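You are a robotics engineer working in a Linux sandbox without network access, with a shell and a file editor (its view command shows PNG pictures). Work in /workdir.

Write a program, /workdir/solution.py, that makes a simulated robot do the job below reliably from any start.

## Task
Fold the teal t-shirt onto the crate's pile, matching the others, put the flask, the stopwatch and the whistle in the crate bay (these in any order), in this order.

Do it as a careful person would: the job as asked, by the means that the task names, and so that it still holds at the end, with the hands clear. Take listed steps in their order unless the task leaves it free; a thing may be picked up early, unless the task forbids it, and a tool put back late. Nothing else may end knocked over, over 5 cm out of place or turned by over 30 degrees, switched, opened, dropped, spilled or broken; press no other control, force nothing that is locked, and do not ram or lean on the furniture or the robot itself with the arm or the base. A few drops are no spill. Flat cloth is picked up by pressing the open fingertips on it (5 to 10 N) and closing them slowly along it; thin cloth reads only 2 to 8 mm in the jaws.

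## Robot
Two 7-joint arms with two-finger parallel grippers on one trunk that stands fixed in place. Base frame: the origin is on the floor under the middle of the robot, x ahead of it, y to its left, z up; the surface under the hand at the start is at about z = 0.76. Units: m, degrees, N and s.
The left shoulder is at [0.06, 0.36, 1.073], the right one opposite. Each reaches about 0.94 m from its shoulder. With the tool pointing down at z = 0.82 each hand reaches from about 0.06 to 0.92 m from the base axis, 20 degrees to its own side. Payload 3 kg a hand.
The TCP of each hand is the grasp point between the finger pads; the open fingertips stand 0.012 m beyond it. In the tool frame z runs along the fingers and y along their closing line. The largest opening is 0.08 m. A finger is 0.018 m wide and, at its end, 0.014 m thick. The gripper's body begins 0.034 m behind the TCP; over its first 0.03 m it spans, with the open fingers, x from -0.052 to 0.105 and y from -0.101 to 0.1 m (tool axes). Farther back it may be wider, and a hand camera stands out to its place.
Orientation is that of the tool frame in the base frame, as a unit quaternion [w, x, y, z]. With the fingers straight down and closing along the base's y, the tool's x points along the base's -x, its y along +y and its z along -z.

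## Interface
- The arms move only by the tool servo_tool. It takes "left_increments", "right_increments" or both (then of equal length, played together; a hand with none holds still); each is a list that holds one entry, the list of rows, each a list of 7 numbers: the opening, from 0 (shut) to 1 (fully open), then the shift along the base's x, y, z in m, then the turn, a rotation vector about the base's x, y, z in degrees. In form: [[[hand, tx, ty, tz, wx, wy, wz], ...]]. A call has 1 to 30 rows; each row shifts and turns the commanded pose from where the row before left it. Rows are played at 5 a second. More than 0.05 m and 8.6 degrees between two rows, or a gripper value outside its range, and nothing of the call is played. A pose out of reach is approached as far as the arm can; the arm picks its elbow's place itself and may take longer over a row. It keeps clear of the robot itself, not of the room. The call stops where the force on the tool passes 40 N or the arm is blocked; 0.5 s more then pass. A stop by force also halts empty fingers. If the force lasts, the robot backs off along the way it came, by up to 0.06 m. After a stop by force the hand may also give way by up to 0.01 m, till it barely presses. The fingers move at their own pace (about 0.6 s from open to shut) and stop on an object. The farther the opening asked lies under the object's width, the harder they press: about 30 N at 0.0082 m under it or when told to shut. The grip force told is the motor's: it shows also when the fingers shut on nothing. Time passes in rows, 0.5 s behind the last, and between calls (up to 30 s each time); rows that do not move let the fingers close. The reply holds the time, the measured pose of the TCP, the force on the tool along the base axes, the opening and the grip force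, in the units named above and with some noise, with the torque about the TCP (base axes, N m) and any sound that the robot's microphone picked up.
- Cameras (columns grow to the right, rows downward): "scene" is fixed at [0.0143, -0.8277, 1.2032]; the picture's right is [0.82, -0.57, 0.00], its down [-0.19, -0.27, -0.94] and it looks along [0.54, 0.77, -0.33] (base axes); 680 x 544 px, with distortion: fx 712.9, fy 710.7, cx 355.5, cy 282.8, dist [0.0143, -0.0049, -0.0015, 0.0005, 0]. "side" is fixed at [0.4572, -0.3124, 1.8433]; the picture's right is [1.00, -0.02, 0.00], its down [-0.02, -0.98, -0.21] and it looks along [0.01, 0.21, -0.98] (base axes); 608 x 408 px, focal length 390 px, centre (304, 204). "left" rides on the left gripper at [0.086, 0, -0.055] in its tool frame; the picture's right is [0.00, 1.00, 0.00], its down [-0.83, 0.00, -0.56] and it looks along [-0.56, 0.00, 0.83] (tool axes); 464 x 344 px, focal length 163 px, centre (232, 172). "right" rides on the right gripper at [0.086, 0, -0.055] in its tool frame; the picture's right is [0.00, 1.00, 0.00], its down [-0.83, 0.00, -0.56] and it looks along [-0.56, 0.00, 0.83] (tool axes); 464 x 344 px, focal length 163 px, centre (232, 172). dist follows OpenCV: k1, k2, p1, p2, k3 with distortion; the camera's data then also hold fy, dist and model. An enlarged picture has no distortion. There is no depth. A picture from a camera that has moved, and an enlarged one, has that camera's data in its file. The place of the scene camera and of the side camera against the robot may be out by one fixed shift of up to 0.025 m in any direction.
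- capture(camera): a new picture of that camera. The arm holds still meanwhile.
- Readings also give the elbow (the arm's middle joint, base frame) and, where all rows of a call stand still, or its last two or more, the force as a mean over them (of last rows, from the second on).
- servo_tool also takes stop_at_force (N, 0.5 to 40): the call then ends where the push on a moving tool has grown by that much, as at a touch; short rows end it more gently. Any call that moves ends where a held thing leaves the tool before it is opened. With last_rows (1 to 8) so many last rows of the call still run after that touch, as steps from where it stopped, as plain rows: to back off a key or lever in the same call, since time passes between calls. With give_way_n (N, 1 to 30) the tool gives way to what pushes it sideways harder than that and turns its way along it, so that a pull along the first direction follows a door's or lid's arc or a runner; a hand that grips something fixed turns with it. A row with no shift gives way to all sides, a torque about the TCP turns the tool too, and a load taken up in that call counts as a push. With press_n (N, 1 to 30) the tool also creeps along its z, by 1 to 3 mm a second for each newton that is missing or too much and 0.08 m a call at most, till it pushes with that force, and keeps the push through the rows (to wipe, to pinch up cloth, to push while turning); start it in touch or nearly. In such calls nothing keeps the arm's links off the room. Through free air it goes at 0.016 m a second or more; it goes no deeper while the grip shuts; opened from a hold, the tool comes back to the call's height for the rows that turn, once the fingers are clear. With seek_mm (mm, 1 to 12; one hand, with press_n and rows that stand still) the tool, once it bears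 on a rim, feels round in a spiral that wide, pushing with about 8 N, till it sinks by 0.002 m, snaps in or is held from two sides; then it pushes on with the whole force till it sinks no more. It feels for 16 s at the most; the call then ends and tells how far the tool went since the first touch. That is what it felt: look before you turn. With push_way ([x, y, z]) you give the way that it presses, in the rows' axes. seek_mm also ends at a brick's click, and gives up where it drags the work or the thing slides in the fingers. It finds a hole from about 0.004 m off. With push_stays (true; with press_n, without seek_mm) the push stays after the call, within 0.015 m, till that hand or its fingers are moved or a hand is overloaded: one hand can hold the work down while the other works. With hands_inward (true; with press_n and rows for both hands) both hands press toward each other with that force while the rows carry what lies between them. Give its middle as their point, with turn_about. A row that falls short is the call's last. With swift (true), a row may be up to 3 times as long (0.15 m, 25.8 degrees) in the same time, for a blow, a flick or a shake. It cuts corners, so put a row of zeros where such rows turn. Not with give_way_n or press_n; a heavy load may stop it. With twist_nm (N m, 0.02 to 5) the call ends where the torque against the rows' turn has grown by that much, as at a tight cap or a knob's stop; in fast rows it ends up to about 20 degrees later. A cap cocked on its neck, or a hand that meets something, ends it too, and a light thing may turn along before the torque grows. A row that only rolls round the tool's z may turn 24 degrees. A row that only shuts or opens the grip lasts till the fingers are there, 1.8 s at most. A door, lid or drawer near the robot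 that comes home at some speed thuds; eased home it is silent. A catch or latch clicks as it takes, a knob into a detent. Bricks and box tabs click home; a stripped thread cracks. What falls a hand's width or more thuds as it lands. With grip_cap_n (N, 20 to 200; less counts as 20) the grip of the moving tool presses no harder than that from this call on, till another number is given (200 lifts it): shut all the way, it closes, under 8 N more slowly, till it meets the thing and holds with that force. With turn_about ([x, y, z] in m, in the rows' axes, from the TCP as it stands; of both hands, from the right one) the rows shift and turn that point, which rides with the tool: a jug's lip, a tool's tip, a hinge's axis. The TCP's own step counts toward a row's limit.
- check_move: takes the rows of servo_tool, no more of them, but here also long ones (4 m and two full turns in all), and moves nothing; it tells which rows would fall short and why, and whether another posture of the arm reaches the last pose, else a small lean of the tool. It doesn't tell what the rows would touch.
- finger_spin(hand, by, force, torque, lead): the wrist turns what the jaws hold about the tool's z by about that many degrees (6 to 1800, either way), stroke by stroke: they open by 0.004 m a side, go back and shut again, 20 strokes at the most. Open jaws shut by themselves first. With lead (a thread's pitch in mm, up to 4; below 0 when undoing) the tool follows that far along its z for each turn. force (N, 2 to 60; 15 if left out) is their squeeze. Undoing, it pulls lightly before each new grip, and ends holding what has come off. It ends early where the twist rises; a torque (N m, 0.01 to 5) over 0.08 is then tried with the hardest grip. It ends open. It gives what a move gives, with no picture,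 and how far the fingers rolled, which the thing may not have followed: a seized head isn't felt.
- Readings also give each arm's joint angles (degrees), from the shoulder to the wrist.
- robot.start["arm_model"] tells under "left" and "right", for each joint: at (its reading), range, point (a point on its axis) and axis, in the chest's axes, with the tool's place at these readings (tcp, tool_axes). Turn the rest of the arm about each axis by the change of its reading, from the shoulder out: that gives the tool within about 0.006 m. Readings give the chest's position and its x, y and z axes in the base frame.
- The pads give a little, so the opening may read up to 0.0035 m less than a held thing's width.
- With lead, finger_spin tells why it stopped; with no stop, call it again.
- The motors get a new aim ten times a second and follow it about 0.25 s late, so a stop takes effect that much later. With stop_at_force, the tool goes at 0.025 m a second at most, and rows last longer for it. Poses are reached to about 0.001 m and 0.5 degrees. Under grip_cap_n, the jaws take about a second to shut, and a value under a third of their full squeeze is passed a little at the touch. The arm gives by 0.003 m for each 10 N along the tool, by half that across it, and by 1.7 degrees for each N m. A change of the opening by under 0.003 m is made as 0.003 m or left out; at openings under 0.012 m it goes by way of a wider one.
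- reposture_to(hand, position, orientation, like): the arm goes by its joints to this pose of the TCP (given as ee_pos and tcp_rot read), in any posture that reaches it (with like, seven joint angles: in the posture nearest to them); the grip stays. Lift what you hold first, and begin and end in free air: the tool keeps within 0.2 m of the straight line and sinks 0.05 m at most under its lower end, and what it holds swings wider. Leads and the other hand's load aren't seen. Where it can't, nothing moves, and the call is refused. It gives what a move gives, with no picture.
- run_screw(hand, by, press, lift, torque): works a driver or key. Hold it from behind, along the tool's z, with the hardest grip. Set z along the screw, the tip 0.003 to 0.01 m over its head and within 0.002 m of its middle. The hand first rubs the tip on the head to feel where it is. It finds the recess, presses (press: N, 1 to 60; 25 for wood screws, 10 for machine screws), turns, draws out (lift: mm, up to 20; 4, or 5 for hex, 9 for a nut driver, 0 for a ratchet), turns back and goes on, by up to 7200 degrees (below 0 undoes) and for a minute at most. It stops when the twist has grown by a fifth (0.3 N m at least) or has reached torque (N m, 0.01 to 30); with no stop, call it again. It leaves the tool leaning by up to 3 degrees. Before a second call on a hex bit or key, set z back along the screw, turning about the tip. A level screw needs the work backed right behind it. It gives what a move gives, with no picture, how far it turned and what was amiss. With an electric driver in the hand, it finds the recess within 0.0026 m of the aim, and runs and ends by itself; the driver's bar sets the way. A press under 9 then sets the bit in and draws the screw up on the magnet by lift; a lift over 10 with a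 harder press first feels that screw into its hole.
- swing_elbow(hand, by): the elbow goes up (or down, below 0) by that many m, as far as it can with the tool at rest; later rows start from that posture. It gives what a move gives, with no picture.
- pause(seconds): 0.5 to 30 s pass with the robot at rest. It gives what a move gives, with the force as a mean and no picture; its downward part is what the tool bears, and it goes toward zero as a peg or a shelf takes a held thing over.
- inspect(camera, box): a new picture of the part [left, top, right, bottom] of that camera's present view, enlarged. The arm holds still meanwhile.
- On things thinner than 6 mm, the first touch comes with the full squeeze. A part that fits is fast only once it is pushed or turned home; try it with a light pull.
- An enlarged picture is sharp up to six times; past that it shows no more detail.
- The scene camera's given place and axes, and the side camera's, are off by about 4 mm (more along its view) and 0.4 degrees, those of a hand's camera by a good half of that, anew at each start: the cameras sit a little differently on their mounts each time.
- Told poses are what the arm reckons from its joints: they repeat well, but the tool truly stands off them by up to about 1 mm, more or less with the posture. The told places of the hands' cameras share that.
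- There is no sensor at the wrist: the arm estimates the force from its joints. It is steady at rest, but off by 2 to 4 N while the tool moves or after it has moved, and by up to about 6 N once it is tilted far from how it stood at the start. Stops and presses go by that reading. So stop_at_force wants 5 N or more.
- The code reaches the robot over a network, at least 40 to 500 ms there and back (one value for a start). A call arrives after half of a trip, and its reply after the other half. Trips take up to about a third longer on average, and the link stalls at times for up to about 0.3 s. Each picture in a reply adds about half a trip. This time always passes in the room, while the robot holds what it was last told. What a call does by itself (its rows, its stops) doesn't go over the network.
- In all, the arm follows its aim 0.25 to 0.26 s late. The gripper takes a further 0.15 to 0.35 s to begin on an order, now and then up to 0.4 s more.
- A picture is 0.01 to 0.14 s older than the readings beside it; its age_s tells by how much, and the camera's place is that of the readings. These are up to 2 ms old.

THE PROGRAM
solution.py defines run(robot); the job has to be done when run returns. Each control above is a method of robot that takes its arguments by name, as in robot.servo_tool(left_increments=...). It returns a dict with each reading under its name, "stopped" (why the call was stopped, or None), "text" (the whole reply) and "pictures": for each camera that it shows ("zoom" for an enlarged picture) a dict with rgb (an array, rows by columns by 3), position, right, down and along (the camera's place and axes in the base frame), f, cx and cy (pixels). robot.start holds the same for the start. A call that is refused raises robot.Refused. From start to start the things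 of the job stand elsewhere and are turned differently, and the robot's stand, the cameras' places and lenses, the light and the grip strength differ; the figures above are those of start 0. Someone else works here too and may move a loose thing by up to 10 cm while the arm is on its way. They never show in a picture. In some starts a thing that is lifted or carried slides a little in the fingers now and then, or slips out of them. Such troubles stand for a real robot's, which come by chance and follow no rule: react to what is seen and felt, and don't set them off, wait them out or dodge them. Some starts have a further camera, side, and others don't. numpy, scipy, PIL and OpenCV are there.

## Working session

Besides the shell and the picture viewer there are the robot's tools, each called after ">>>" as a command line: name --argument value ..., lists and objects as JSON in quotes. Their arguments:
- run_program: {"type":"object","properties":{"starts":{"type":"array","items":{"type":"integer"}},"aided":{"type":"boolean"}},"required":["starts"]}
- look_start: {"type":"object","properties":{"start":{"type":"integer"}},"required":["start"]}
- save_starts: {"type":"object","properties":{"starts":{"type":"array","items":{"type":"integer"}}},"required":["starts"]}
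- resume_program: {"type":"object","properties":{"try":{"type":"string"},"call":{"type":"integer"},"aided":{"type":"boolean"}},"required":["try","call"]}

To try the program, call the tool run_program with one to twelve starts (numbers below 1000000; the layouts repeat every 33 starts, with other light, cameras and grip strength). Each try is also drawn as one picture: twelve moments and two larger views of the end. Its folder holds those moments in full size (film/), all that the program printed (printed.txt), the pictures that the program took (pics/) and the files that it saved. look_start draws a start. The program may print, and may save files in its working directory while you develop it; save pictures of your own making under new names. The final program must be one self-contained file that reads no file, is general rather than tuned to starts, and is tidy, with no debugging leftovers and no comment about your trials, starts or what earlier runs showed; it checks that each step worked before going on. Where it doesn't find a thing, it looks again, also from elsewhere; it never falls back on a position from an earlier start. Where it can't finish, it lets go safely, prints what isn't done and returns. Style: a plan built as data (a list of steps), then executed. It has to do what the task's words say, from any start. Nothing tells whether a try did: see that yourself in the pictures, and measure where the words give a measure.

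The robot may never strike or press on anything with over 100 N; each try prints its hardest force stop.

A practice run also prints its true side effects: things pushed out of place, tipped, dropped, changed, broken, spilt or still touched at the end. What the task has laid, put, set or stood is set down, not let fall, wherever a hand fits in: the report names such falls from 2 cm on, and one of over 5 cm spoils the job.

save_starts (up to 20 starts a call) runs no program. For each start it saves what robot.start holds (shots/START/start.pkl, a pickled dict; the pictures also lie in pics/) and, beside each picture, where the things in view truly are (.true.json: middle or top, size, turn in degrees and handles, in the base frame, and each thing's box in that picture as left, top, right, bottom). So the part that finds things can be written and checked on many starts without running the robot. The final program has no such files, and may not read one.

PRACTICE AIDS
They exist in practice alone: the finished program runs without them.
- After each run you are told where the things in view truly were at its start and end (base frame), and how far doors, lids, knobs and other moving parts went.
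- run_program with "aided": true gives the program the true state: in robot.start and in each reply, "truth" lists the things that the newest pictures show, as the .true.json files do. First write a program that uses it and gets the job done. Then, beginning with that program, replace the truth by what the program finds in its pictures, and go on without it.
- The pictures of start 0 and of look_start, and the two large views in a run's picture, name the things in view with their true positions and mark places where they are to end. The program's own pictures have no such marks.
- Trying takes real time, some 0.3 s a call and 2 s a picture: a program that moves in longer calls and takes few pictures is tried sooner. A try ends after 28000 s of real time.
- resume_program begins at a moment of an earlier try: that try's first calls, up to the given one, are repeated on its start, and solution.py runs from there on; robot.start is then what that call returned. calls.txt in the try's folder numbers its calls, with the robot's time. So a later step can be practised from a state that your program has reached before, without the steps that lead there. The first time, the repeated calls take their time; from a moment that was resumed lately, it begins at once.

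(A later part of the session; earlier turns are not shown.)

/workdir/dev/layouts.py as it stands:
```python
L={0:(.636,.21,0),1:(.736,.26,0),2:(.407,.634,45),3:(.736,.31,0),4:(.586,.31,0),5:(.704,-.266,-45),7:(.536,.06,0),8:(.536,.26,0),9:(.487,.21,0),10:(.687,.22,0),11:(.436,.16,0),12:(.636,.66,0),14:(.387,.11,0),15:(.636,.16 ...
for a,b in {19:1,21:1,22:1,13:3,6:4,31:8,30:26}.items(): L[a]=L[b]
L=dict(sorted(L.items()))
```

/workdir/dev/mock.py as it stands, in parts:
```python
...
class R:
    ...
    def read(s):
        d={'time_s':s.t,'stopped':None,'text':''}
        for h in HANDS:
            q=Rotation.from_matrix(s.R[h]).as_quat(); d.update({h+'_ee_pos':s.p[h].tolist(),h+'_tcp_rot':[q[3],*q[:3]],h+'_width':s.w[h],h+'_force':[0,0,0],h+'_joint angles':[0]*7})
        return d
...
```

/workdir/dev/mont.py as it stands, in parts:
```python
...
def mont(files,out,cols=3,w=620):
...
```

>>> resume_program --try "021_start62" --call 63

```text
start 62: the program ran to its end; ended at 287 s after 23 calls; force stops 0; side effects: none; picture: runs/022_start62/film.png
truly, at the start (base frame, m): teal t-shirt middle [0.375, -0.438, 0.79], its own corners (two of the hem, then the upper outer ends) [[0.299, -0.411, 0.762], [0.361, -0.466, 0.765], [0.356, -0.522, 0.761], [0.328, -0.344, 0.761]], the middle of its top edge [0.472, -0.471, 0.769], 18% lying open; flask middle [0.32, 0.311, 0.836], turned -98.0 degrees; crate bay top [0.436, 0.26, 0.768], turned -90.0 degrees; stopwatch middle [0.321, 0.221, 0.778], turned -90.0 degrees; whistle middle [0.317, 0.131, 0.778], turned -78.0 degrees; table box right latch middle [0.48, 0.652, 0.879], turned to 148.0 degrees (shut 0.0, open 150.0); folded teal t-shirt middle [0.632, 0.264, 0.799], turned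 -89.0 degrees; squad crate middle [0.58, 0.26, 0.787], turned -90.0 degrees; folded teal t-shirt middle [0.63, 0.261, 0.778], turned -91.0 degrees
truly, at the end (base frame, m): teal t-shirt middle [0.64, 0.272, 0.834], its own corners (two of the hem, then the upper outer ends) [[0.74, 0.254, 0.816], [0.717, 0.209, 0.822], [0.59, 0.232, 0.834], [0.703, 0.283, 0.846]], the middle of its top edge [0.736, 0.257, 0.859], 21% lying open; flask middle [0.32, 0.311, 0.836], turned -98.0 degrees; crate bay top [0.436, 0.26, 0.768], turned -90.0 degrees; stopwatch middle [0.321, 0.221, 0.778], turned -90.0 degrees; whistle middle [0.317, 0.131, 0.778], turned -78.0 degrees; folded teal t-shirt middle [0.632, 0.264, 0.799], turned -89.0 degrees; folded teal t-shirt middle [0.63, 0.261, 0.778], turned -91.0 degrees; squad crate middle [0.58, 0.26, 0.787], turned -90.0 degrees; kitchen scale tare button middle [0.544, -0.615, 0.779], slid to -0.0 (shut 0.0, open 0.002); kitchen scale middle [0.63, -0.56, 0.769], turned -90.0 degrees
truly, parts that move: table box right latch turns from 0 (shut) to 150 (open) degrees: 148 at the start, 148 to 148 on the way, 148 at the end; kitchen scale tare button slides from 0 (shut) to 2 (open) mm: -0 at the start, -0 to -0 on the way, -0 at the end; dial turns from 0 (shut) to 355 (open) degrees: 0 at the start, 0 to 0 on the way, 0 at the end; table box carry handle turns from 0 (shut) to 92 (open) degrees: -0 at the start, -0 to -0 on the way, -0 at the end
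```

```bash
cd /workdir; python3 dev/pile.py 022; python3 - <<'E'
import cv2,glob,sys
sys.path.insert(0,'dev'); from mont import mont
a=cv2.imread('tmp/a.png')[:, :425]
mont([*sorted(glob.glob('runs/022_start62/s*.png')),*sorted(glob.glob('runs/022_start62/v*.png')),a],'tmp/a.png',4,480)
E
```

```text
022_start62 x [-112 -106  120  136] y [-98 -92 104 113] size [0.248 0.21 ] fill 0.81
```

View /workdir/tmp/a.png

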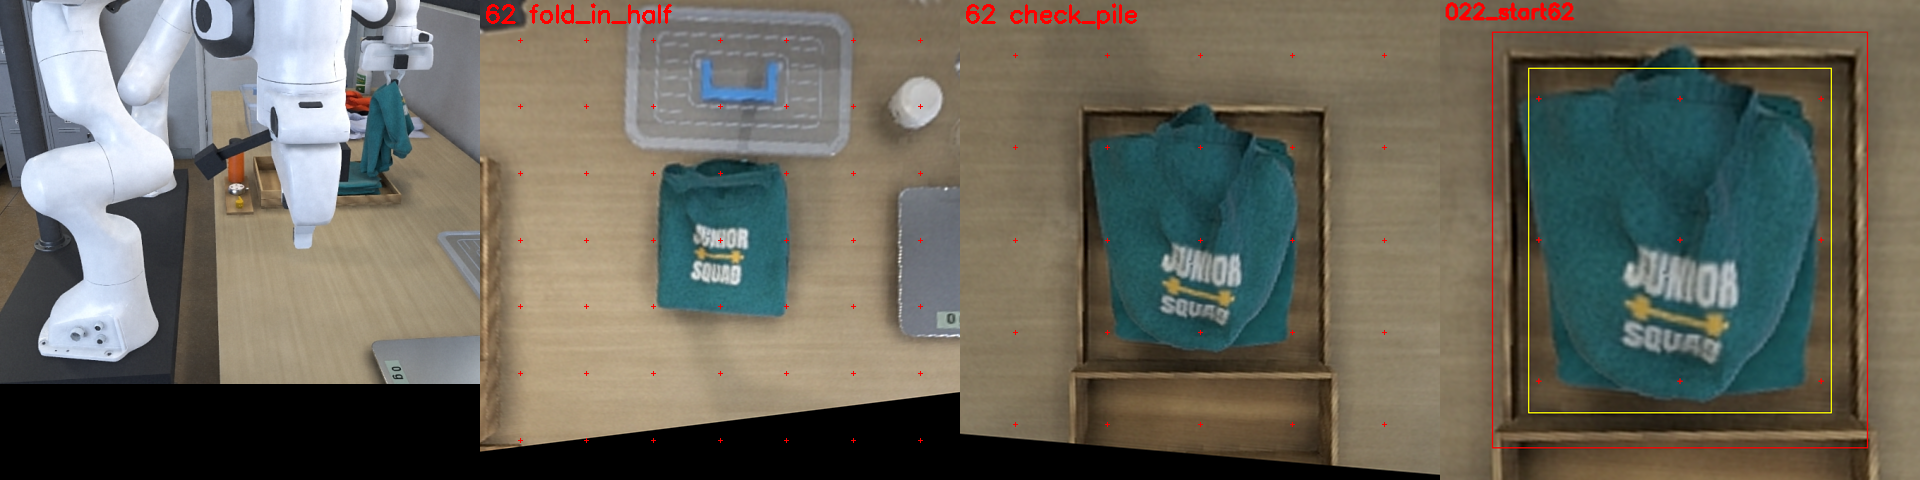

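```bash
cd /workdir; python3 - <<'E'
import json,glob,numpy as np
exec(open('dev/layouts.py').read())
for s in range(33):
    T={}
    for f in glob.glob(f'/workdir/shots/{s}/pics/000_*.true.json'):
        d=json.load(open(f))
        for t in [v for v in d.values() if isinstance(v,list)][0]: T[t['name']]=t.get('centre') or t.get('middle') or t.get('top')
    x,y,a=L[s]; c,sn=np.cos(np.radians(a)),np.sin(np.radians(a))
    loc=lambda p:(round((p[0]-x)*c+(p[1]-y)*sn+.185,3),round(-(p[0]-x)*sn+(p[1]-y)*c,3)) if p else None
    print(s,L[s],*[(n[:5],loc(T.get(n))) for n in ('gear board','flask','teal t-shirt','kitchen scale')])
E
```

```text
0 (0.636, 0.21, 0) ('gear ', (np.float64(0.061), np.float64(0.0))) ('flask', (np.float64(0.06), np.float64(0.093))) ('teal ', (np.float64(0.111), np.float64(-0.687))) ('kitch', None)
1 (0.736, 0.26, 0) ('gear ', (np.float64(0.067), np.float64(-0.029))) ('flask', (np.float64(0.072), np.float64(0.064))) ('teal ', (np.float64(0.155), np.float64(-0.61))) ('kitch', None)
2 (0.407, 0.634, 45) ('gear ', None) ('flask', (np.float64(0.068), np.float64(0.078))) ('teal ', (np.float64(0.141), np.float64(-0.581))) ('kitch', None)
3 (0.736, 0.31, 0) ('gear ', (np.float64(0.062), np.float64(-0.01))) ('flask', (np.float64(0.062), np.float64(0.083))) ('teal ', (np.float64(0.124), np.float64(-0.638))) ('kitch', None)
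4 (0.586, 0.31, 0) ('gear ', (np.float64(0.07), np.float64(0.011))) ('flask', (np.float64(0.07), np.float64(0.104))) ('teal ', (np.float64(0.134), np.float64(-0.588))) ('kitch', None)
5 (0.704, -0.266, -45) ('gear ', None) ('flask', (np.float64(0.07), np.float64(0.091))) ('teal ', (np.float64(0.2), np.float64(-0.595))) ('kitch', None)
6 (0.586, 0.31, 0) ('gear ', (np.float64(0.064), np.float64(0.034))) ('flask', (np.float64(0.066), np.float64(-0.059))) ('teal ', (np.float64(0.165), np.float64(-0.596))) ('kitch', None)
7 (0.536, 0.06, 0) ('gear ', (np.float64(0.058), np.float64(-0.021))) ('flask', (np.float64(0.059), np.float64(0.072))) ('teal ', (np.float64(0.114), np.float64(-0.599))) ('kitch', None)
8 (0.536, 0.26, 0) ('gear ', (np.float64(0.062), np.float64(-0.03))) ('flask', (np.float64(0.066), np.float64(0.063))) ('teal ', (np.float64(0.147), np.float64(-0.61))) ('kitch', None)
9 (0.487, 0.21, 0) ('gear ', (np.float64(0.067), np.float64(-0.018))) ('flask', (np.float64(0.072), np.float64(0.075))) ('teal ', (np.float64(0.13), np.float64(-0.681))) ('kitch', None)
10 (0.687, 0.22, 0) ('gear ', (np.float64(0.061), np.float64(-0.041))) ('flask', (np.float64(0.059), np.float64(0.051))) ('teal ', (np.float64(0.126), np.float64(-0.681))) ('kitch', None)
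11 (0.436, 0.16, 0) ('gear ', (np.float64(0.059), np.float64(-0.012))) ('flask', (np.float64(0.063), np.float64(0.081))) ('teal ', (np.float64(0.125), np.float64(-0.599))) ('kitch', None)
12 (0.636, 0.66, 0) ('gear ', (np.float64(0.059), np.float64(-0.037))) ('flask', (np.float64(0.059), np.float64(0.056))) ('teal ', (np.float64(0.125), np.float64(-0.601))) ('kitch', None)
13 (0.736, 0.31, 0) ('gear ', (np.float64(0.064), np.float64(-0.026))) ('flask', (np.float64(0.07), np.float64(0.067))) ('teal ', (np.float64(0.143), np.float64(-0.578))) ('kitch', None)
14 (0.387, 0.11, 0) ('gear ', (np.float64(0.073), np.float64(-0.01))) ('flask', (np.float64(0.073), np.float64(0.083))) ('teal ', (np.float64(0.114), np.float64(-0.684))) ('kitch', None)
15 (0.636, 0.16, 0) ('gear ', (np.float64(0.061), np.float64(0.055))) ('flask', (np.float64(0.047), np.float64(-0.037))) ('teal ', (np.float64(0.12), np.float64(-0.686))) ('kitch', None)
16 (0.686, 0.26, 0) ('gear ', (np.float64(0.058), np.float64(-0.031))) ('flask', (np.float64(0.062), np.float64(0.062))) ('teal ', (np.float64(0.125), np.float64(-0.573))) ('kitch', None)
17 (0.686, 0.21, 0) ('gear ', (np.float64(0.07), np.float64(0.111))) ('flask', (np.float64(0.073), np.float64(0.204))) ('teal ', (np.float64(0.122), np.float64(-0.701))) ('kitch', None)
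18 (0.486, 0.2, 0) ('gear ', (np.float64(0.055), np.float64(-0.019))) ('flask', (np.float64(0.053), np.float64(0.074))) ('teal ', (np.float64(0.13), np.float64(-0.658))) ('kitch', None)
19 (0.736, 0.26, 0) ('gear ', (np.float64(0.074), np.float64(-0.01))) ('flask', (np.float64(0.074), np.float64(0.083))) ('teal ', (np.float64(0.109), np.float64(-0.673))) ('kitch', None)
20 (0.436, 0.06, 0) ('gear ', (np.float64(0.056), np.float64(0.01))) ('flask', (np.float64(0.057), np.float64(0.103))) ('teal ', (np.float64(0.17), np.float64(-0.607))) ('kitch', None)
21 (0.736, 0.26, 0) ('gear ', (np.float64(0.063), np.float64(-0.033))) ('flask', (np.float64(0.065), np.float64(0.06))) ('teal ', (np.float64(0.152), np.float64(-0.589))) ('kitch', None)
22 (0.736, 0.26, 0) ('gear ', (np.float64(0.061), np.float64(-0.025))) ('flask', (np.float64(0.062), np.float64(0.068))) ('teal ', (np.float64(0.107), np.float64(-0.668))) ('kitch', None)
23 (0.586, 0.21, 0) ('gear ', (np.float64(0.056), np.float64(-0.012))) ('flask', (np.float64(0.053), np.float64(0.081))) ('teal ', (np.float64(0.173), np.float64(-0.59))) ('kitch', None)
24 (0.686, 0.41, 0) ('gear ', (np.float64(0.052), np.float64(-0.007))) ('flask', (np.float64(0.053), np.float64(0.086))) ('teal ', (np.float64(0.13), np.float64(-0.605))) ('kitch', None)
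25 (0.74, -0.3, -45) ('gear ', (np.float64(0.061), np.float64(-0.008))) ('flask', (np.float64(0.056), np.float64(0.086))) ('teal ', (np.float64(0.122), np.float64(-0.704))) ('kitch', None)
26 (0.636, 0.26, 0) ('gear ', (np.float64(0.07), np.float64(-0.021))) ('flask', (np.float64(0.067), np.float64(0.072))) ('teal ', (np.float64(0.111), np.float64(-0.699))) ('kitch', None)
27 (0.386, 0.01, 0) ('gear ', (np.float64(0.059), np.float64(-0.011))) ('flask', (np.float64(0.06), np.float64(0.082))) ('teal ', (np.float64(0.114), np.float64(-0.66))) ('kitch', (np.float64(0.379), np.float64(-0.82)))
28 (0.436, -0.14, 0) ('gear ', (np.float64(0.056), np.float64(-0.062))) ('flask', (np.float64(0.049), np.float64(0.031))) ('teal ', (np.float64(0.112), np.float64(-0.598))) ('kitch', None)
29 (0.436, 0.26, 0) ('gear ', (np.float64(0.069), np.float64(-0.042))) ('flask', (np.float64(0.069), np.float64(0.051))) ('teal ', (np.float64(0.124), np.float64(-0.698))) ('kitch', None)
30 (0.636, 0.26, 0) ('gear ', (np.float64(0.06), np.float64(-0.018))) ('flask', (np.float64(0.056), np.float64(0.075))) ('teal ', (np.float64(0.125), np.float64(-0.657))) ('kitch', None)
31 (0.536, 0.26, 0) ('gear ', (np.float64(0.077), np.float64(-0.057))) ('flask', (np.float64(0.079), np.float64(0.036))) ('teal ', (np.float64(0.122), np.float64(-0.679))) ('kitch', None)
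32 (0.486, 0.31, 0) ('gear ', (np.float64(0.067), np.float64(-0.028))) ('flask', (np.float64(0.072), np.float64(0.065))) ('teal ', (np.float64(0.143), np.float64(-0.57))) ('kitch', None)
```

```bash
cd /workdir && wc -l src/*.py && cat src/g_pile.py
```

```text
  193 src/a_motion.py
  240 src/b_vision.py
   96 src/c_room.py
  143 src/d_gear.py
  111 src/e_cloth.py
  187 src/f_shirt.py
  137 src/g_pile.py
 1107 total


class Job(Shirt):
    """Lays the folded shirt on the pile, drawing the crate within reach for that."""

    home = None

    def crate_shift(self):
        """The least shift of the crate that brings the far edge of its pile within reach of both hands."""
        x, y = self.edge.local(self.bay.origin)

        def lack(dy):
            return x + PILE_AHEAD + 0.12 - self.farthest(lambda far: self.pair(far, y + dy, 1.05, 0.085, 12, 0.82), high=0.7)
        for dy in np.arange(0, -0.185, -0.02):
            if lack(dy) <= 0:
                return np.array([0.0, dy])
        if lack(-0.18) < 0.03:
            return np.array([-0.015, -0.18])
        dy = next((dy for dy in (-0.32, -0.35, -0.38) if lack(dy) < x - 0.055), -0.41)
        return np.array([-np.clip(lack(dy) + 0.005, 0.0, x - 0.055), dy])

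    def piece_shift(self, bay):
        """The least shift of the folded shirt that leaves room for the crate at this place, and for the left hand."""
        shirt, (x, wall) = self.shirt, self.edge.local(bay.world(0.0, -0.14))
        corner = np.array([shirt.near + 0.008, shirt.sides(shirt.near + 0.03, 0.015)[0] - 0.022])
        shifts = [np.array([min(near - shirt.near, 0.0), min(wall - gap - shirt.left, 0.0)])
                  for near in (shirt.near, x - 0.008, max(x - 0.105, 0.025)) for gap in (0.015, 0.036, 0.06, 0.085, 0.11)]
        return min(shifts, key=lambda s: self.left_grip(corner + s, bay)[0] + 40 * np.linalg.norm(s) - 200 * s[1] + 10 * s.any())

    def push_piece(self, shift):
        """Slides the folded shirt under the open fingertips."""
        middle = self.shirt.middle
        x, y = middle + 0.07 * unit(shift)
        self.travel({'right': self.hold('right', x, y, 0.86, grip=1.0)})
        self.go({'right': self.hold('right', x, y, 0.787, grip=1.0, level=True), 'step': 0.03})
        count = int(np.clip(np.linalg.norm(shift) / 0.014, 6, 24))
        step = (self.edge.world(*shift) - self.edge.origin) / count
        self.send({'right': [[1, 0, 0, 0, 0, 0, 0]] * 4 + [[1, *step, 0, 0, 0, 0]] * count}, press_n=5.5)
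        self.aim['right'][:3] = self.place('right')
        self.go({'right': self.at('right', z=0.88)})
        self.see(*(middle + shift), 0.778)

    def slide_crate(self, *stops):
        """Takes the bay's left wall and leads the crate through these frames."""
        def on_wall(frame, z, grip):
            return reach('left', frame.world(-0.015, 0.137), z, frame.yaw - 180, grip, True, lean=10 * frame.x)
        self.travel({'left': on_wall(self.bay, 1.0, 0.4)}, clear=1.0)
        if not self.go({'left': on_wall(self.bay, 0.803, 0.4), 'step': 0.03}):
            self.go({'left': self.at('left', grip=0.0), 'rows': 3})
            if self.width('left') > 0.002:
                self.go(*({'left': on_wall(frame, 0.803, 0.0), 'step': 0.018} for frame in stops))
                self.bay = Frame(self.place('left'), self.aim['left'][3] + 180).moved(0.015, -0.137)
        self.go({'left': self.at('left', grip=0.4), 'rows': 4}, {'left': self.at('left', grip=0.4, z=1.0)})
        self.find_bay()

    def make_room(self, bay):
        for _ in range(2):
            shift = self.piece_shift(bay)
            if np.linalg.norm(shift) > 0.009:
                self.push_piece(shift + 0.004 * unit(shift))

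    def draw_crate(self):
        dx, dy = self.crate_shift()
        self.make_room(self.bay.moved(dx, dy))
        if dy:
            self.home = self.home or self.bay
            self.slide_crate(self.bay.moved(0, dy), self.bay.moved(dx, dy))
            self.see(*self.shirt.middle, 0.778)
            self.make_room(self.bay)

    def return_crate(self):
        """Slides the crate home, leaving no less room in front of it than there was."""
        if not self.home:
            return
        corners = np.array([[-0.056, -0.056, 0.344], [-0.14, 0.14, 0.0]])
        for attempt in range(4):
            off = self.home.local(self.bay.world(*corners)) - corners.T
            if np.linalg.norm(off, axis=1).max() < 0.035 and off[:2, 0].min() > -0.006 * (1 + attempt):
                return
            if attempt < 3:
                goal = self.home.moved(0.012, 0.0, 2.0)
                self.slide_crate(goal.moved(0, goal.local(self.bay.origin)[1]), goal)
        raise Trouble('the crate is not back in its place')

    def lay_on_pile(self):
        """Lifts the folded shirt by its fold, and lays it from the pile's far edge to its near edge."""
        left, right = self.shirt.sides(self.shirt.near + 0.03, 0.015)
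        half, y = max(0.08, (left - right) / 2 - 0.022), (left + right) / 2
        x = self.take_pair(lambda y: self.shirt.ends(y)[0] + 0.008, y, half, opening=0.62, z=0.785, push=9)
        pile = Frame(self.edge.local(self.bay.world(PILE_AHEAD, 0.004)), wrap(self.bay.yaw - self.edge.yaw))

        def over(ahead, z, step=0.03):
            return self.pair(*pile.world(ahead, 0.0), z, half, 12, 0.82, pile.yaw, step=step)
        far = self.farthest(lambda ahead: over(ahead, 1.055), -0.1, 0.14)
        self.carry(*(self.pair(x + ahead, y, z, half, 12, 0.82, step=0.03) for ahead, z in ((0.02, 0.86), (0.08, 0.97), (0.1, 1.08))),
                   over(far, 1.08), over(far, 1.05, 0.02), over(far - 0.015, 1.015, 0.015), over(-0.045, 0.89, 0.025), over(-0.1, 0.838, 0.02))
        self.let_go(HANDS)

    def check_pile(self):
        """Looks that the pile's outline is still that of one folded shirt."""
        pile = self.bay.moved(PILE_AHEAD, 0.004)
        view = self.look(pile.origin, z=1.15)
        for patch in view.patches(view.teal(), PILE_TOP + 0.017, pile.origin, 0.25)[:1]:
            edges = np.percentile(pile.local(patch), [0.5, 99.5], axis=0)
            if (abs(abs(edges) - PILE_SIZE / 2) < 0.025).all():
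                return
        raise Trouble('the shirt does not match the pile')


Step = namedtuple('Step', 'name text action needs')

PLAN = [
    Step('survey', 'find the crate', Job.survey, None),
    Step('spread', 'spread the shirt front down', Job.spread, 'survey'),
    Step('sides', 'fold in its sides', Job.fold_sides, 'spread'),
    Step('half', 'fold it in half', Job.fold_in_half, 'sides'),
    Step('draw', 'draw the crate within reach', Job.draw_crate, 'half'),
    Step('pile', 'lay the shirt on the pile', Job.lay_on_pile, 'draw'),
    Step('match', 'see that it matches the pile', Job.check_pile, 'pile'),
    Step('home', 'put the crate back', Job.return_crate, 'survey'),
    Step('flask', 'put the flask in the bay', lambda job: job.stow('flask'), 'survey'),
    Step('stopwatch', 'put the stopwatch in the bay', lambda job: job.stow('stopwatch'), 'survey'),
    Step('whistle', 'put the whistle in the bay', lambda job: job.stow('whistle'), 'survey'),
]


def run(robot):
    job, done = Job(robot), {None}
    for step in PLAN:
        try:
            if step.needs not in done:
                raise Trouble('an earlier step failed')
            step.action(job)
            done.add(step.name)
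        except (Trouble, robot.Refused) as trouble:
            print('Not done: %s (%s).' % (step.text, trouble))
            job.free_hands()
```

```bash
cd /workdir && cat src/a_motion.py src/b_vision.py
```

```text
from collections import namedtuple

import cv2
import numpy as np
from scipy import ndimage
from scipy.spatial.transform import Rotation

HANDS = ('left', 'right')
SIDE = {'left': 1, 'right': -1}
SHOULDER = {'left': np.array([0.06, 0.36, 1.073]), 'right': np.array([0.06, -0.36, 1.073])}
YAW_RANGE = {'left': (-200.0, 110.0), 'right': (-110.0, 200.0)}
ARM_FOLDED, ARM_SPAN = 0.24, 0.712
TABLE, BAY_FLOOR, BAY_RIM, LOW_RIM, PILE_TOP = 0.76, 0.768, 0.815, 0.79, 0.809
BOARD, FLASK_HEIGHT, PILE_AHEAD = 0.769, 0.134, 0.196
PILE_SIZE = np.array([0.244, 0.215])
DOWN = np.diag([-1.0, 1.0, -1.0])
ROW_SHIFT, ROW_TURN = 0.048, 8.0
BODY = np.array([[x, y, -0.036] for x in (-0.036, 0.036) for y in (-0.1, -0.05, 0.0, 0.05, 0.1)]
                + [[x, y, -0.036] for x in (0.07, 0.088, 0.105) for y in (-0.022, 0.0, 0.022)] + [[-0.052, 0.0, -0.04]])


class Trouble(Exception):
    """A step cannot be finished."""


def tool(p):
    """Tool axes of a pose [x, y, z, yaw, lean x, lean y, opening]; the fingers point towards the lean."""
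    lean, turn = (cv2.Rodrigues(np.radians(v))[0] for v in ([p[5], -p[4], 0.0], [0.0, 0.0, p[3]]))
    return lean @ turn @ DOWN


def pose(xy, z, yaw, lean=(0.0, 0.0), grip=0.0):
    return np.array([xy[0], xy[1], z, yaw, lean[0], lean[1], grip], float)


def raised(p, by):
    return p + [0, 0, by, 0, 0, 0, 0]


def unit(v):
    v = np.asarray(v, float)
    return v / max(np.linalg.norm(v), 1e-9)


def heading(v):
    return np.degrees(np.arctan2(v[1], v[0]))


def direction(angle):
    return np.array([np.cos(np.radians(angle)), np.sin(np.radians(angle))])


def wrap(angle, period=360.0):
    return (angle + period / 2) % period - period / 2


def other(hand):
    return HANDS[1 - HANDS.index(hand)]


def stretch(hand, p):
    """Distance from the shoulder to the wrist at pose p."""
    along = tool(p)[:, 2]
    out = p[:3] - 0.2069 * along - SHOULDER[hand]
    return np.linalg.norm(out - 0.088 * unit(out - (out @ along) * along))


def slack(hand, p):
    """By how many metres the wrist stays inside the arm's span at pose p."""
    return ARM_SPAN - stretch(hand, p)


def ease(hand, p):
    """Like slack, but also small where the arm has to fold up tightly."""
    return min(slack(hand, p), stretch(hand, p) - ARM_FOLDED)


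def body(p):
    """Points on the outside of the gripper's body and camera."""
    return p[:3] + BODY @ tool(p).T


def bearing(hand, xy):
    return heading(np.asarray(xy[:2]) - SHOULDER[hand][:2])


def wrist_allows(hand, xy, yaw):
    low, high = YAW_RANGE[hand]
    return low <= yaw - bearing(hand, xy) <= high


def reach(hand, xy, z, yaw, grip=0.0, level=False, floor=TABLE, lean=(0.0, 0.0)):
    """The pose at this place that leans least from the given lean; level keeps the closing line level."""
    best, most_room = pose(xy, z, yaw, lean, grip), -np.inf
    cramped = stretch(hand, best) < ARM_FOLDED
    out, along = direction(bearing(hand, xy)) * (-1 if cramped else 1), direction(yaw)
    along = along if along @ out >= 0 or (cramped and level) else -along
    for angle in range(0, 25 if cramped else 67, 2):
        for way in [along] if level else [out, unit(out + along), along]:
            p = pose(xy, z, yaw, np.add(lean, angle * way), grip)
            room = ease(hand, p)
            if room > most_room and (angle == 0 or body(p)[:, 2].min() > floor + 0.007):
                best, most_room = p, room
                if room >= 0:
                    return p
    return best


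class Arms:
    """Moves both arms through waypoints of the form [x, y, z, yaw, lean x, lean y, opening]."""

    def __init__(self, robot):
        self.robot = robot
        self.reading = robot.start
        self.aim = {h: pose(self.place(h), self.place(h)[2], 0.0, grip=1.0) for h in HANDS}

    def place(self, hand):
        return np.array(self.reading[hand + '_ee_pos'], float)

    def axes(self, hand):
        w, x, y, z = self.reading[hand + '_tcp_rot']
        return Rotation.from_quat([x, y, z, w]).as_matrix()

    def width(self, hand):
        return self.reading[hand + '_width']

    def at(self, hand, **change):
        """The hand's present aim, with some of its entries changed."""
        p = self.aim[hand].copy()
        for name, value in change.items():
            p[('x', 'y', 'z', 'yaw', 'lean_x', 'lean_y', 'grip').index(name)] = value
        return p

    def send(self, rows, **options):
        lists = {h + '_increments': [[[float(v) for v in row] for row in r]] for h, r in rows.items()}
        self.reading = self.robot.servo_tool(**lists, **options)
        return self.reading['stopped']

    def follow(self, legs, **options):
        """Each leg is a dict of goal poses by hand, with 'step' (m a row) and 'rows' (at least) if wanted."""
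        hands = [h for h in HANDS if any(h in leg for leg in legs)]
        scale = 3.0 if options.get('swift') else 1.0
        track = {h: [self.aim[h]] for h in hands}
        for leg in legs:
            moves = {h: np.asarray(leg.get(h, track[h][-1]), float) - track[h][-1] for h in hands}
            step = min(leg.get('step', 1.0), ROW_SHIFT * scale)
            count = max(max(np.linalg.norm(m[:3]) / step, np.hypot(abs(m[3]) + 0.3 * np.hypot(m[4], m[5]), np.hypot(m[4], m[5])) / ROW_TURN / scale) for m in moves.values())
            count = max(int(np.ceil(count - 1e-6)), leg.get('rows', 1))
            for h in hands:
                first = track[h][-1]
                track[h] += [first + moves[h] * (i + 1) / count for i in range(count)]
        total = len(track[hands[0]]) - 1
        for begin in range(1, total + 1, 27):
            part = {h: track[h][begin:begin + 27] for h in hands}
            rows = {h: self.rows_through(h, part[h], scale) for h in hands}
            longest = max(len(r) for r in rows.values())
            rows = {h: [[r[0][0], 0, 0, 0, 0, 0, 0]] * (longest - len(r)) + r for h, r in rows.items()}
            stopped = self.send(rows, **options)
            for h in hands:
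                self.aim[h] = part[h][-1].copy()
                if stopped or np.linalg.norm(self.place(h) - self.aim[h][:3]) > 0.02:
                    self.settle_aim(h, part[h])
                    stopped = stopped or 'short of the goal'
            if stopped:
                return stopped
        return None

    def settle_aim(self, hand, poses):
        """After a move that ended early, take the aim from where the hand really is."""
        now, axes = self.place(hand), self.axes(hand)
        near = min(poses, key=lambda p: np.linalg.norm(p[:3] - now) + 0.1 * np.linalg.norm(tool(p) - axes))
        lean = np.degrees(np.arccos(np.clip(-axes[2, 2], -1, 1))) * unit(axes[:2, 2])
        upright = DOWN @ tool(pose(now, 0.0, 0.0, lean)).T @ axes
        yaw = heading(upright[:2, 1]) - 90.0
        self.aim[hand] = pose(now, now[2], near[3] + wrap(yaw - near[3]), lean, near[6])

    def rows_through(self, hand, poses, scale):
        place, axes, rows = self.place(hand), self.axes(hand), []
        for p in poses:
            goal = tool(p)
            shift, turn = p[:3] - place, Rotation.from_matrix(goal @ axes.T).as_rotvec(degrees=True)
            over = max(np.linalg.norm(shift) / 0.0497, np.linalg.norm(turn) / 8.55) / scale
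            parts = max(int(np.ceil(over)), 1)
            rows += [[np.clip(p[6], 0, 1), *(shift / parts), *(turn / parts)]] * parts
            place, axes = p[:3], goal
        return rows

    def pinch(self, hands, push=7):
        """Presses the open fingertips on the cloth and closes them slowly along it."""
        steps = [1, 1, 1, 1, 1, 0.8, 0.6, 0.4, 0.2, 0, 0]
        self.send({h: [[self.aim[h][6] * s, 0, 0, 0, 0, 0, 0] for s in steps] for h in hands}, press_n=push, push_way=[0, 0, -1])
        for h in hands:
            self.aim[h][:3], self.aim[h][6] = self.place(h), 0.0


class Frame:
    """A frame on the table: x leads away from the robot's side, y to the left."""

    def __init__(self, origin, yaw):
        self.origin, self.yaw = np.array(origin[:2], float), float(yaw)
        self.x, self.y = direction(yaw), direction(yaw + 90)

    def world(self, x, y):
        return self.origin + np.multiply.outer(x, self.x) + np.multiply.outer(y, self.y)

    def local(self, xy):
        d = np.asarray(xy, float)[..., :2] - self.origin
        return np.stack([d @ self.x, d @ self.y], -1)

    def moved(self, x, y, turn=0.0):
        return Frame(self.world(x, y), self.yaw + turn)


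class View:
    """A picture of a hand camera, taken with the fingers open."""

    def __init__(self, picture, edge=None, wood=None):
        self.camera, self.edge = picture, edge
        self.rgb = cv2.GaussianBlur(picture['rgb'].astype(np.float32), (0, 0), 0.6) + 1.0
        rows, columns = np.indices(self.rgb.shape[:2]) + 0.5
        across, down = (columns - picture['cx']) / picture['f'], (rows - picture['cy']) / picture['f']
        self.clear = (down < 0.24) | ((abs(across) < 0.33) & (down < 0.8))
        self.light = np.log(self.rgb.mean(-1))
        self.channels = r, g, b = np.moveaxis(self.rgb, -1, 0)
        woody = self.clear & (r > 1.1 * b) & (g > 0.75 * r) & (g < 1.05 * r) & (r >= np.median(r))
        self.wood = np.median(self.rgb[woody if woody.any() else self.clear], 0) if wood is None else wood

    def pixel(self, xy, z):
        c = self.camera
        d = np.concatenate([xy, np.broadcast_to(z, xy.shape[:-1])[..., None]], -1) - c['position']
        depth = np.maximum(d @ c['along'], 1e-3)
        return np.stack([c['cx'] + c['f'] * (d @ c['right']) / depth, c['cy'] + c['f'] * (d @ c['down']) / depth], -1) - 0.5

    def sample(self, image, xy, z, outside=0.0):
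        """The image's values at these points of the level z."""
        at = self.pixel(xy, z)
        return ndimage.map_coordinates(image.astype(np.float32), [at[..., 1], at[..., 0]], order=1, cval=outside)

    def teal(self):
        r, g, b = self.channels
        return ((g + b) / 2 - r > 0.08 * (g + b) + 3) & (b < 1.3 * g + 4) & (b > 0.7 * g) & self.clear

    def orange(self):
        r, g, b = self.channels
        return (r / g > 1.5 * self.wood[0] / self.wood[1]) & (r > 2.2 * b) & (r > 0.3 * self.wood[0]) & self.clear

    def yellow(self, most_blue):
        r, g, b = self.channels / self.wood[:, None, None]
        return (g > 0.7 * r) & (g < 1.1 * r) & (b < most_blue * g) & (g > 0.5) & self.clear

    def white(self, least_blue):
        r, _, b = self.channels / self.wood[:, None, None]
        return (b > least_blue) & (b > 1.15 * r) & self.clear

    def patches(self, mask, z, centre, radius, cell=0.002, least=2):
        """The patches of a mask on the level z over the table near a place, largest first, each as an array of points."""
        steps = np.arange(-radius, radius, cell)
        grid = centre + np.stack(np.meshgrid(steps, steps, indexing='ij'), -1)
        level = ndimage.binary_fill_holes(self.sample(mask, grid, z) > 0.5)
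        labels, count = ndimage.label(ndimage.binary_opening(level, iterations=least))
        patches = sorted((grid[labels == k + 1] for k in range(count)), key=len, reverse=True)
        return [p for p in patches if not self.edge or self.edge.local(p.mean(0))[0] > -0.01]


def rectangle(points):
    """Frame at the middle of the smallest rectangle round the points, and that rectangle's sides."""
    centre, sides, angle = cv2.minAreaRect(points.astype(np.float32))
    return Frame(centre, angle), np.array(sides)


def rim_score(view, frame, shifts):
    """How well the crate's light rim shows if its bay lies at the frame, moved by each of the shifts."""
    near, far, side = -0.053, 0.341, 0.137
    lines = [((near, -side), (near, side), BAY_RIM), ((-near, -side), (-near, side), BAY_RIM), ((far, -side), (far, side), LOW_RIM)]
    for y in (-side, side):
        lines += [((near, y), (-near, y), BAY_RIM), ((0.08, y), (far, y), LOW_RIM)]
    total = []
    for a, b, z in lines:
        a, b = frame.world(*a), frame.world(*b)
        points = np.linspace(a, b, int(np.linalg.norm(b - a) / 0.012)) + shifts[:, None]
        aside = 0.0055 * direction(heading(b - a) + 90)
        on, left, right = (view.sample(view.light, points + k * aside, z, np.nan) for k in (0, 1, -1))
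        total.append(np.nan_to_num(np.clip(on - (left + right) / 2, -0.2, 0.2)))
    return np.concatenate(total, 1).mean(1)


def fit_crate(view, guess):
    """The bay's frame near a guess, and its score."""
    for span, step, turns in ((0.036, 0.004, range(-9, 10, 3)), (0.005, 0.001, np.arange(-2, 2.1, 0.5))):
        steps = np.arange(-span, span + 1e-6, step)
        shifts = np.stack(np.meshgrid(steps, steps), -1).reshape(-1, 2)
        frames = [guess.moved(0.15, 0, turn).moved(-0.15, 0) for turn in turns]
        scores = np.array([rim_score(view, frame, shifts) for frame in frames])
        i, k = np.unravel_index(scores.argmax(), scores.shape)
        guess = Frame(frames[i].origin + shifts[k], frames[i].yaw)
    return guess, scores.max()


def find_crate(view, centre, radius, known=None):
    """The bay's frame and its score, from the teal patches that could be the pile; None if no rim shows."""
    guesses = [known] if known else []
    for patch in view.patches(view.teal(), PILE_TOP, centre, radius, 0.004)[:4]:
        if 0.03 < len(patch) * 0.004 ** 2 < 0.1:
            frame = rectangle(patch)[0]
            guesses += [frame.moved(0, 0, turn).moved(-PILE_AHEAD, 0) for turn in (0, 90, 180, 270)]
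    fits = [fit_crate(view, g) for g in guesses if g.x @ (g.origin - [0.06, 0.0]) > 0]
    best = max(fits, key=lambda fit: fit[1], default=(None, 0.0))
    return (Frame(best[0].origin, wrap(best[0].yaw)), best[1]) if best[1] > 0.075 else None


def find_table_edge(view, bay):
    """A frame on the table's near edge, in front of the bay."""
    along, out, best = np.linspace(-0.4, 0.3, 70), np.arange(-0.34, -0.07, 0.002), (0.0, None)
    for turn in np.arange(-8, 8.1, 0.5):
        frame = bay.moved(0, 0, turn)
        grid = frame.world(*np.meshgrid(out, along, indexing='ij'))
        colours = np.stack([view.sample(np.log(view.rgb[..., k]), grid, TABLE, np.nan) for k in range(3)], -1)
        step = np.percentile(np.nan_to_num(np.linalg.norm(colours[4:] - colours[:-4], axis=-1)), [35, 50, 65], axis=1).mean(0)
        strong = np.flatnonzero(step > 0.6 * step.max())
        inner = strong[strong > strong.max() - 5]
        if step[inner].max() > best[0]:
            best = step[inner].max(), frame.moved(np.average(out[2:-2][inner], weights=step[inner]), 0)
    return best[1] if best[0] > 0.1 else None


def flask_overlap(view, orange, xy, foot):
    """Share of the orange pixels round an upright flask at xy that its body would explain, and the reverse."""
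    ring = direction(np.arange(0, 360, 15)).T
    shapes = [np.concatenate([view.pixel(xy + radius * ring, foot + z) for z in levels])
              for radius, levels in ((0.025, (0.0, 0.108)), (0.021, (0.116, FLASK_HEIGHT)))]
    corner = np.maximum(shapes[0].min(0) - 15, 0).astype(int)
    seen = orange[corner[1]:int(max(shapes[0][:, 1].max(), 0)) + 15, corner[0]:int(max(shapes[0][:, 0].max(), 0)) + 15]
    if not seen.any():
        return 0.0
    drawn = np.zeros(seen.shape, np.uint8)
    for shape, value in zip(shapes, (255, 0)):
        cv2.fillConvexPoly(drawn, cv2.convexHull(np.int32((shape - corner) * 16)), value, cv2.LINE_AA, 4)
    both = (drawn / 255.0)[seen].sum()
    return both / (drawn.sum() / 255.0 + seen.sum() - both)


def find_flask(view, centre, radius):
    """Place of the upright flask; being round, it has no direction."""
    orange, best = ndimage.binary_closing(view.orange(), iterations=2), (0.42, None)
    for patch in view.patches(orange, BOARD + 0.05, centre, radius + 0.05, least=1)[:4]:
        xy = patch.mean(0)
        for span in (0.03, 0.008, 0.002):
            steps = np.linspace(-span, span, 7)
            score, x, y = max((flask_overlap(view, orange, xy + [x, y], BOARD), x, y) for x in steps for y in steps)
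            xy = xy + [x, y]
        if score > best[0]:
            best = score, (xy, None)
    return best[1]


def find_stopwatch(view, centre, radius):
    """Middle of the stopwatch's white face, and the direction of its crown."""
    masks = (view.white(blue) for blue in (1.22, 0.95, 1.4))
    for patch in (p for mask in masks for p in view.patches(mask, BOARD + 0.017, centre, radius + 0.03, 0.001, 4)):
        frame, sides = rectangle(patch)
        if 0.04 < sides.min() and sides.max() < 0.064 and 0.7 < len(patch) * 1e-6 / sides.prod() < 0.9:
            xy, ways = patch.mean(0), direction(np.arange(0, 360, 4)).T
            ring = xy + np.multiply.outer([0.031, 0.033], ways)
            blue = view.sample(np.log(view.rgb[..., 2] / view.rgb[..., 0]), ring, BOARD + 0.01).mean(0)
            grey = np.maximum(blue - ndimage.median_filter(blue, 15, mode='wrap'), 0) ** 2
            return xy, heading(grey @ ways)
    return None


def find_whistle(view, centre, radius):
    """Middle of the whistle's barrel, and the direction of its mouthpiece."""
    cloth = ndimage.binary_fill_holes(view.teal())
    masks = (view.yellow(blue) for blue in (0.62, 0.56, 0.68, 0.5))
    for patch in (p for mask in masks for p in view.patches(mask, BOARD + 0.013, centre, radius + 0.03, 0.001)):
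        frame, sides = rectangle(patch)
        if 0.013 < sides.min() < 0.034 and 0.032 < sides.max() < 0.06 and view.sample(cloth, patch, BOARD).mean() < 0.5:
            crowd = (np.linalg.norm(patch[:, None] - patch, axis=-1) < 0.011).sum(1)
            barrel = patch[crowd >= 0.95 * crowd.max()].mean(0)
            along = np.linalg.svd(patch - patch.mean(0), full_matrices=False)[2][0]
            return barrel, heading(along * np.sign(along @ (frame.origin - barrel)))
    return None


class Outline:
    """The shirt as seen from above: points in the frame of the table's edge."""

    def __init__(self, points, printed):
        self.points, self.printed = points, printed
        (self.near, self.right), (self.far, self.left) = np.percentile(points, [0.2, 99.8], axis=0)
        self.middle = points.mean(0)

    def sides(self, x, band=0.01):
        """Its left and right edge at x."""
        ys = self.points[abs(self.points[:, 0] - np.clip(x, self.near, self.far)) < band, 1]
        return np.percentile(ys, [99.7, 0.3])

    def ends(self, y, band=0.008):
        """Its near and far edge at y."""
        xs = self.points[abs(self.points[:, 1] - np.clip(y, self.right, self.left)) < band, 0]
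        return np.percentile(xs, [0.3, 99.7])

    def tip(self, way, depth=0.004):
        """The middle of its outermost part in a direction."""
        out = self.points @ unit(way)
        return self.points[out > out.max() - depth].mean(0)

    def rim(self, place, way, inset):
        """Where a line through the place leaves it in a direction, less the inset."""
        line = Frame(place, heading(way))
        along, aside = line.local(self.points).T
        return line.world(np.percentile(along[abs(aside) < max(0.008, abs(aside).min() + 0.003)], 99.7) - inset, 0.0)

    def near_flap(self):
        """A place on the flap that sticks out of a heap towards the robot's left."""
        tip = self.tip((-0.72, 0.69))
        return Frame(tip, heading(self.middle - tip)).world(0.023, 0.014)


def find_shirt(view, edge, bay, centre, z):
    """Outline of the largest teal thing on the table outside the crate; centre is given in the edge's frame."""
    steps = np.arange(-0.42, 0.42, 0.002)
    grid = centre + np.stack(np.meshgrid(steps, steps, indexing='ij'), -1)
    world = edge.world(grid[..., 0], grid[..., 1])
    free = (grid[..., 0] > -0.004) & ((abs(bay.local(world) - [0.144, 0.0]) - [0.2, 0.14]).max(-1) > 0.012)
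    teal = (view.sample(view.teal(), world, z) > 0.5) & free
    whole = ndimage.binary_fill_holes(ndimage.binary_closing(teal, iterations=3))
    labels = ndimage.label(ndimage.binary_opening(whole, iterations=2))[0]
    light, green = (view.sample(view.rgb[..., k], world, z) for k in (0, 1))
    sizes = np.bincount(labels[teal & (green > 1.45 * light)], minlength=2)[1:]
    if sizes.max() * 0.002 ** 2 < 0.008:
        return None
    shirt = labels == sizes.argmax() + 1
    return Outline(grid[shirt], grid[ndimage.binary_erosion(shirt, iterations=6) & (light > 2.5 * np.median(light[shirt]) + 10)])
```

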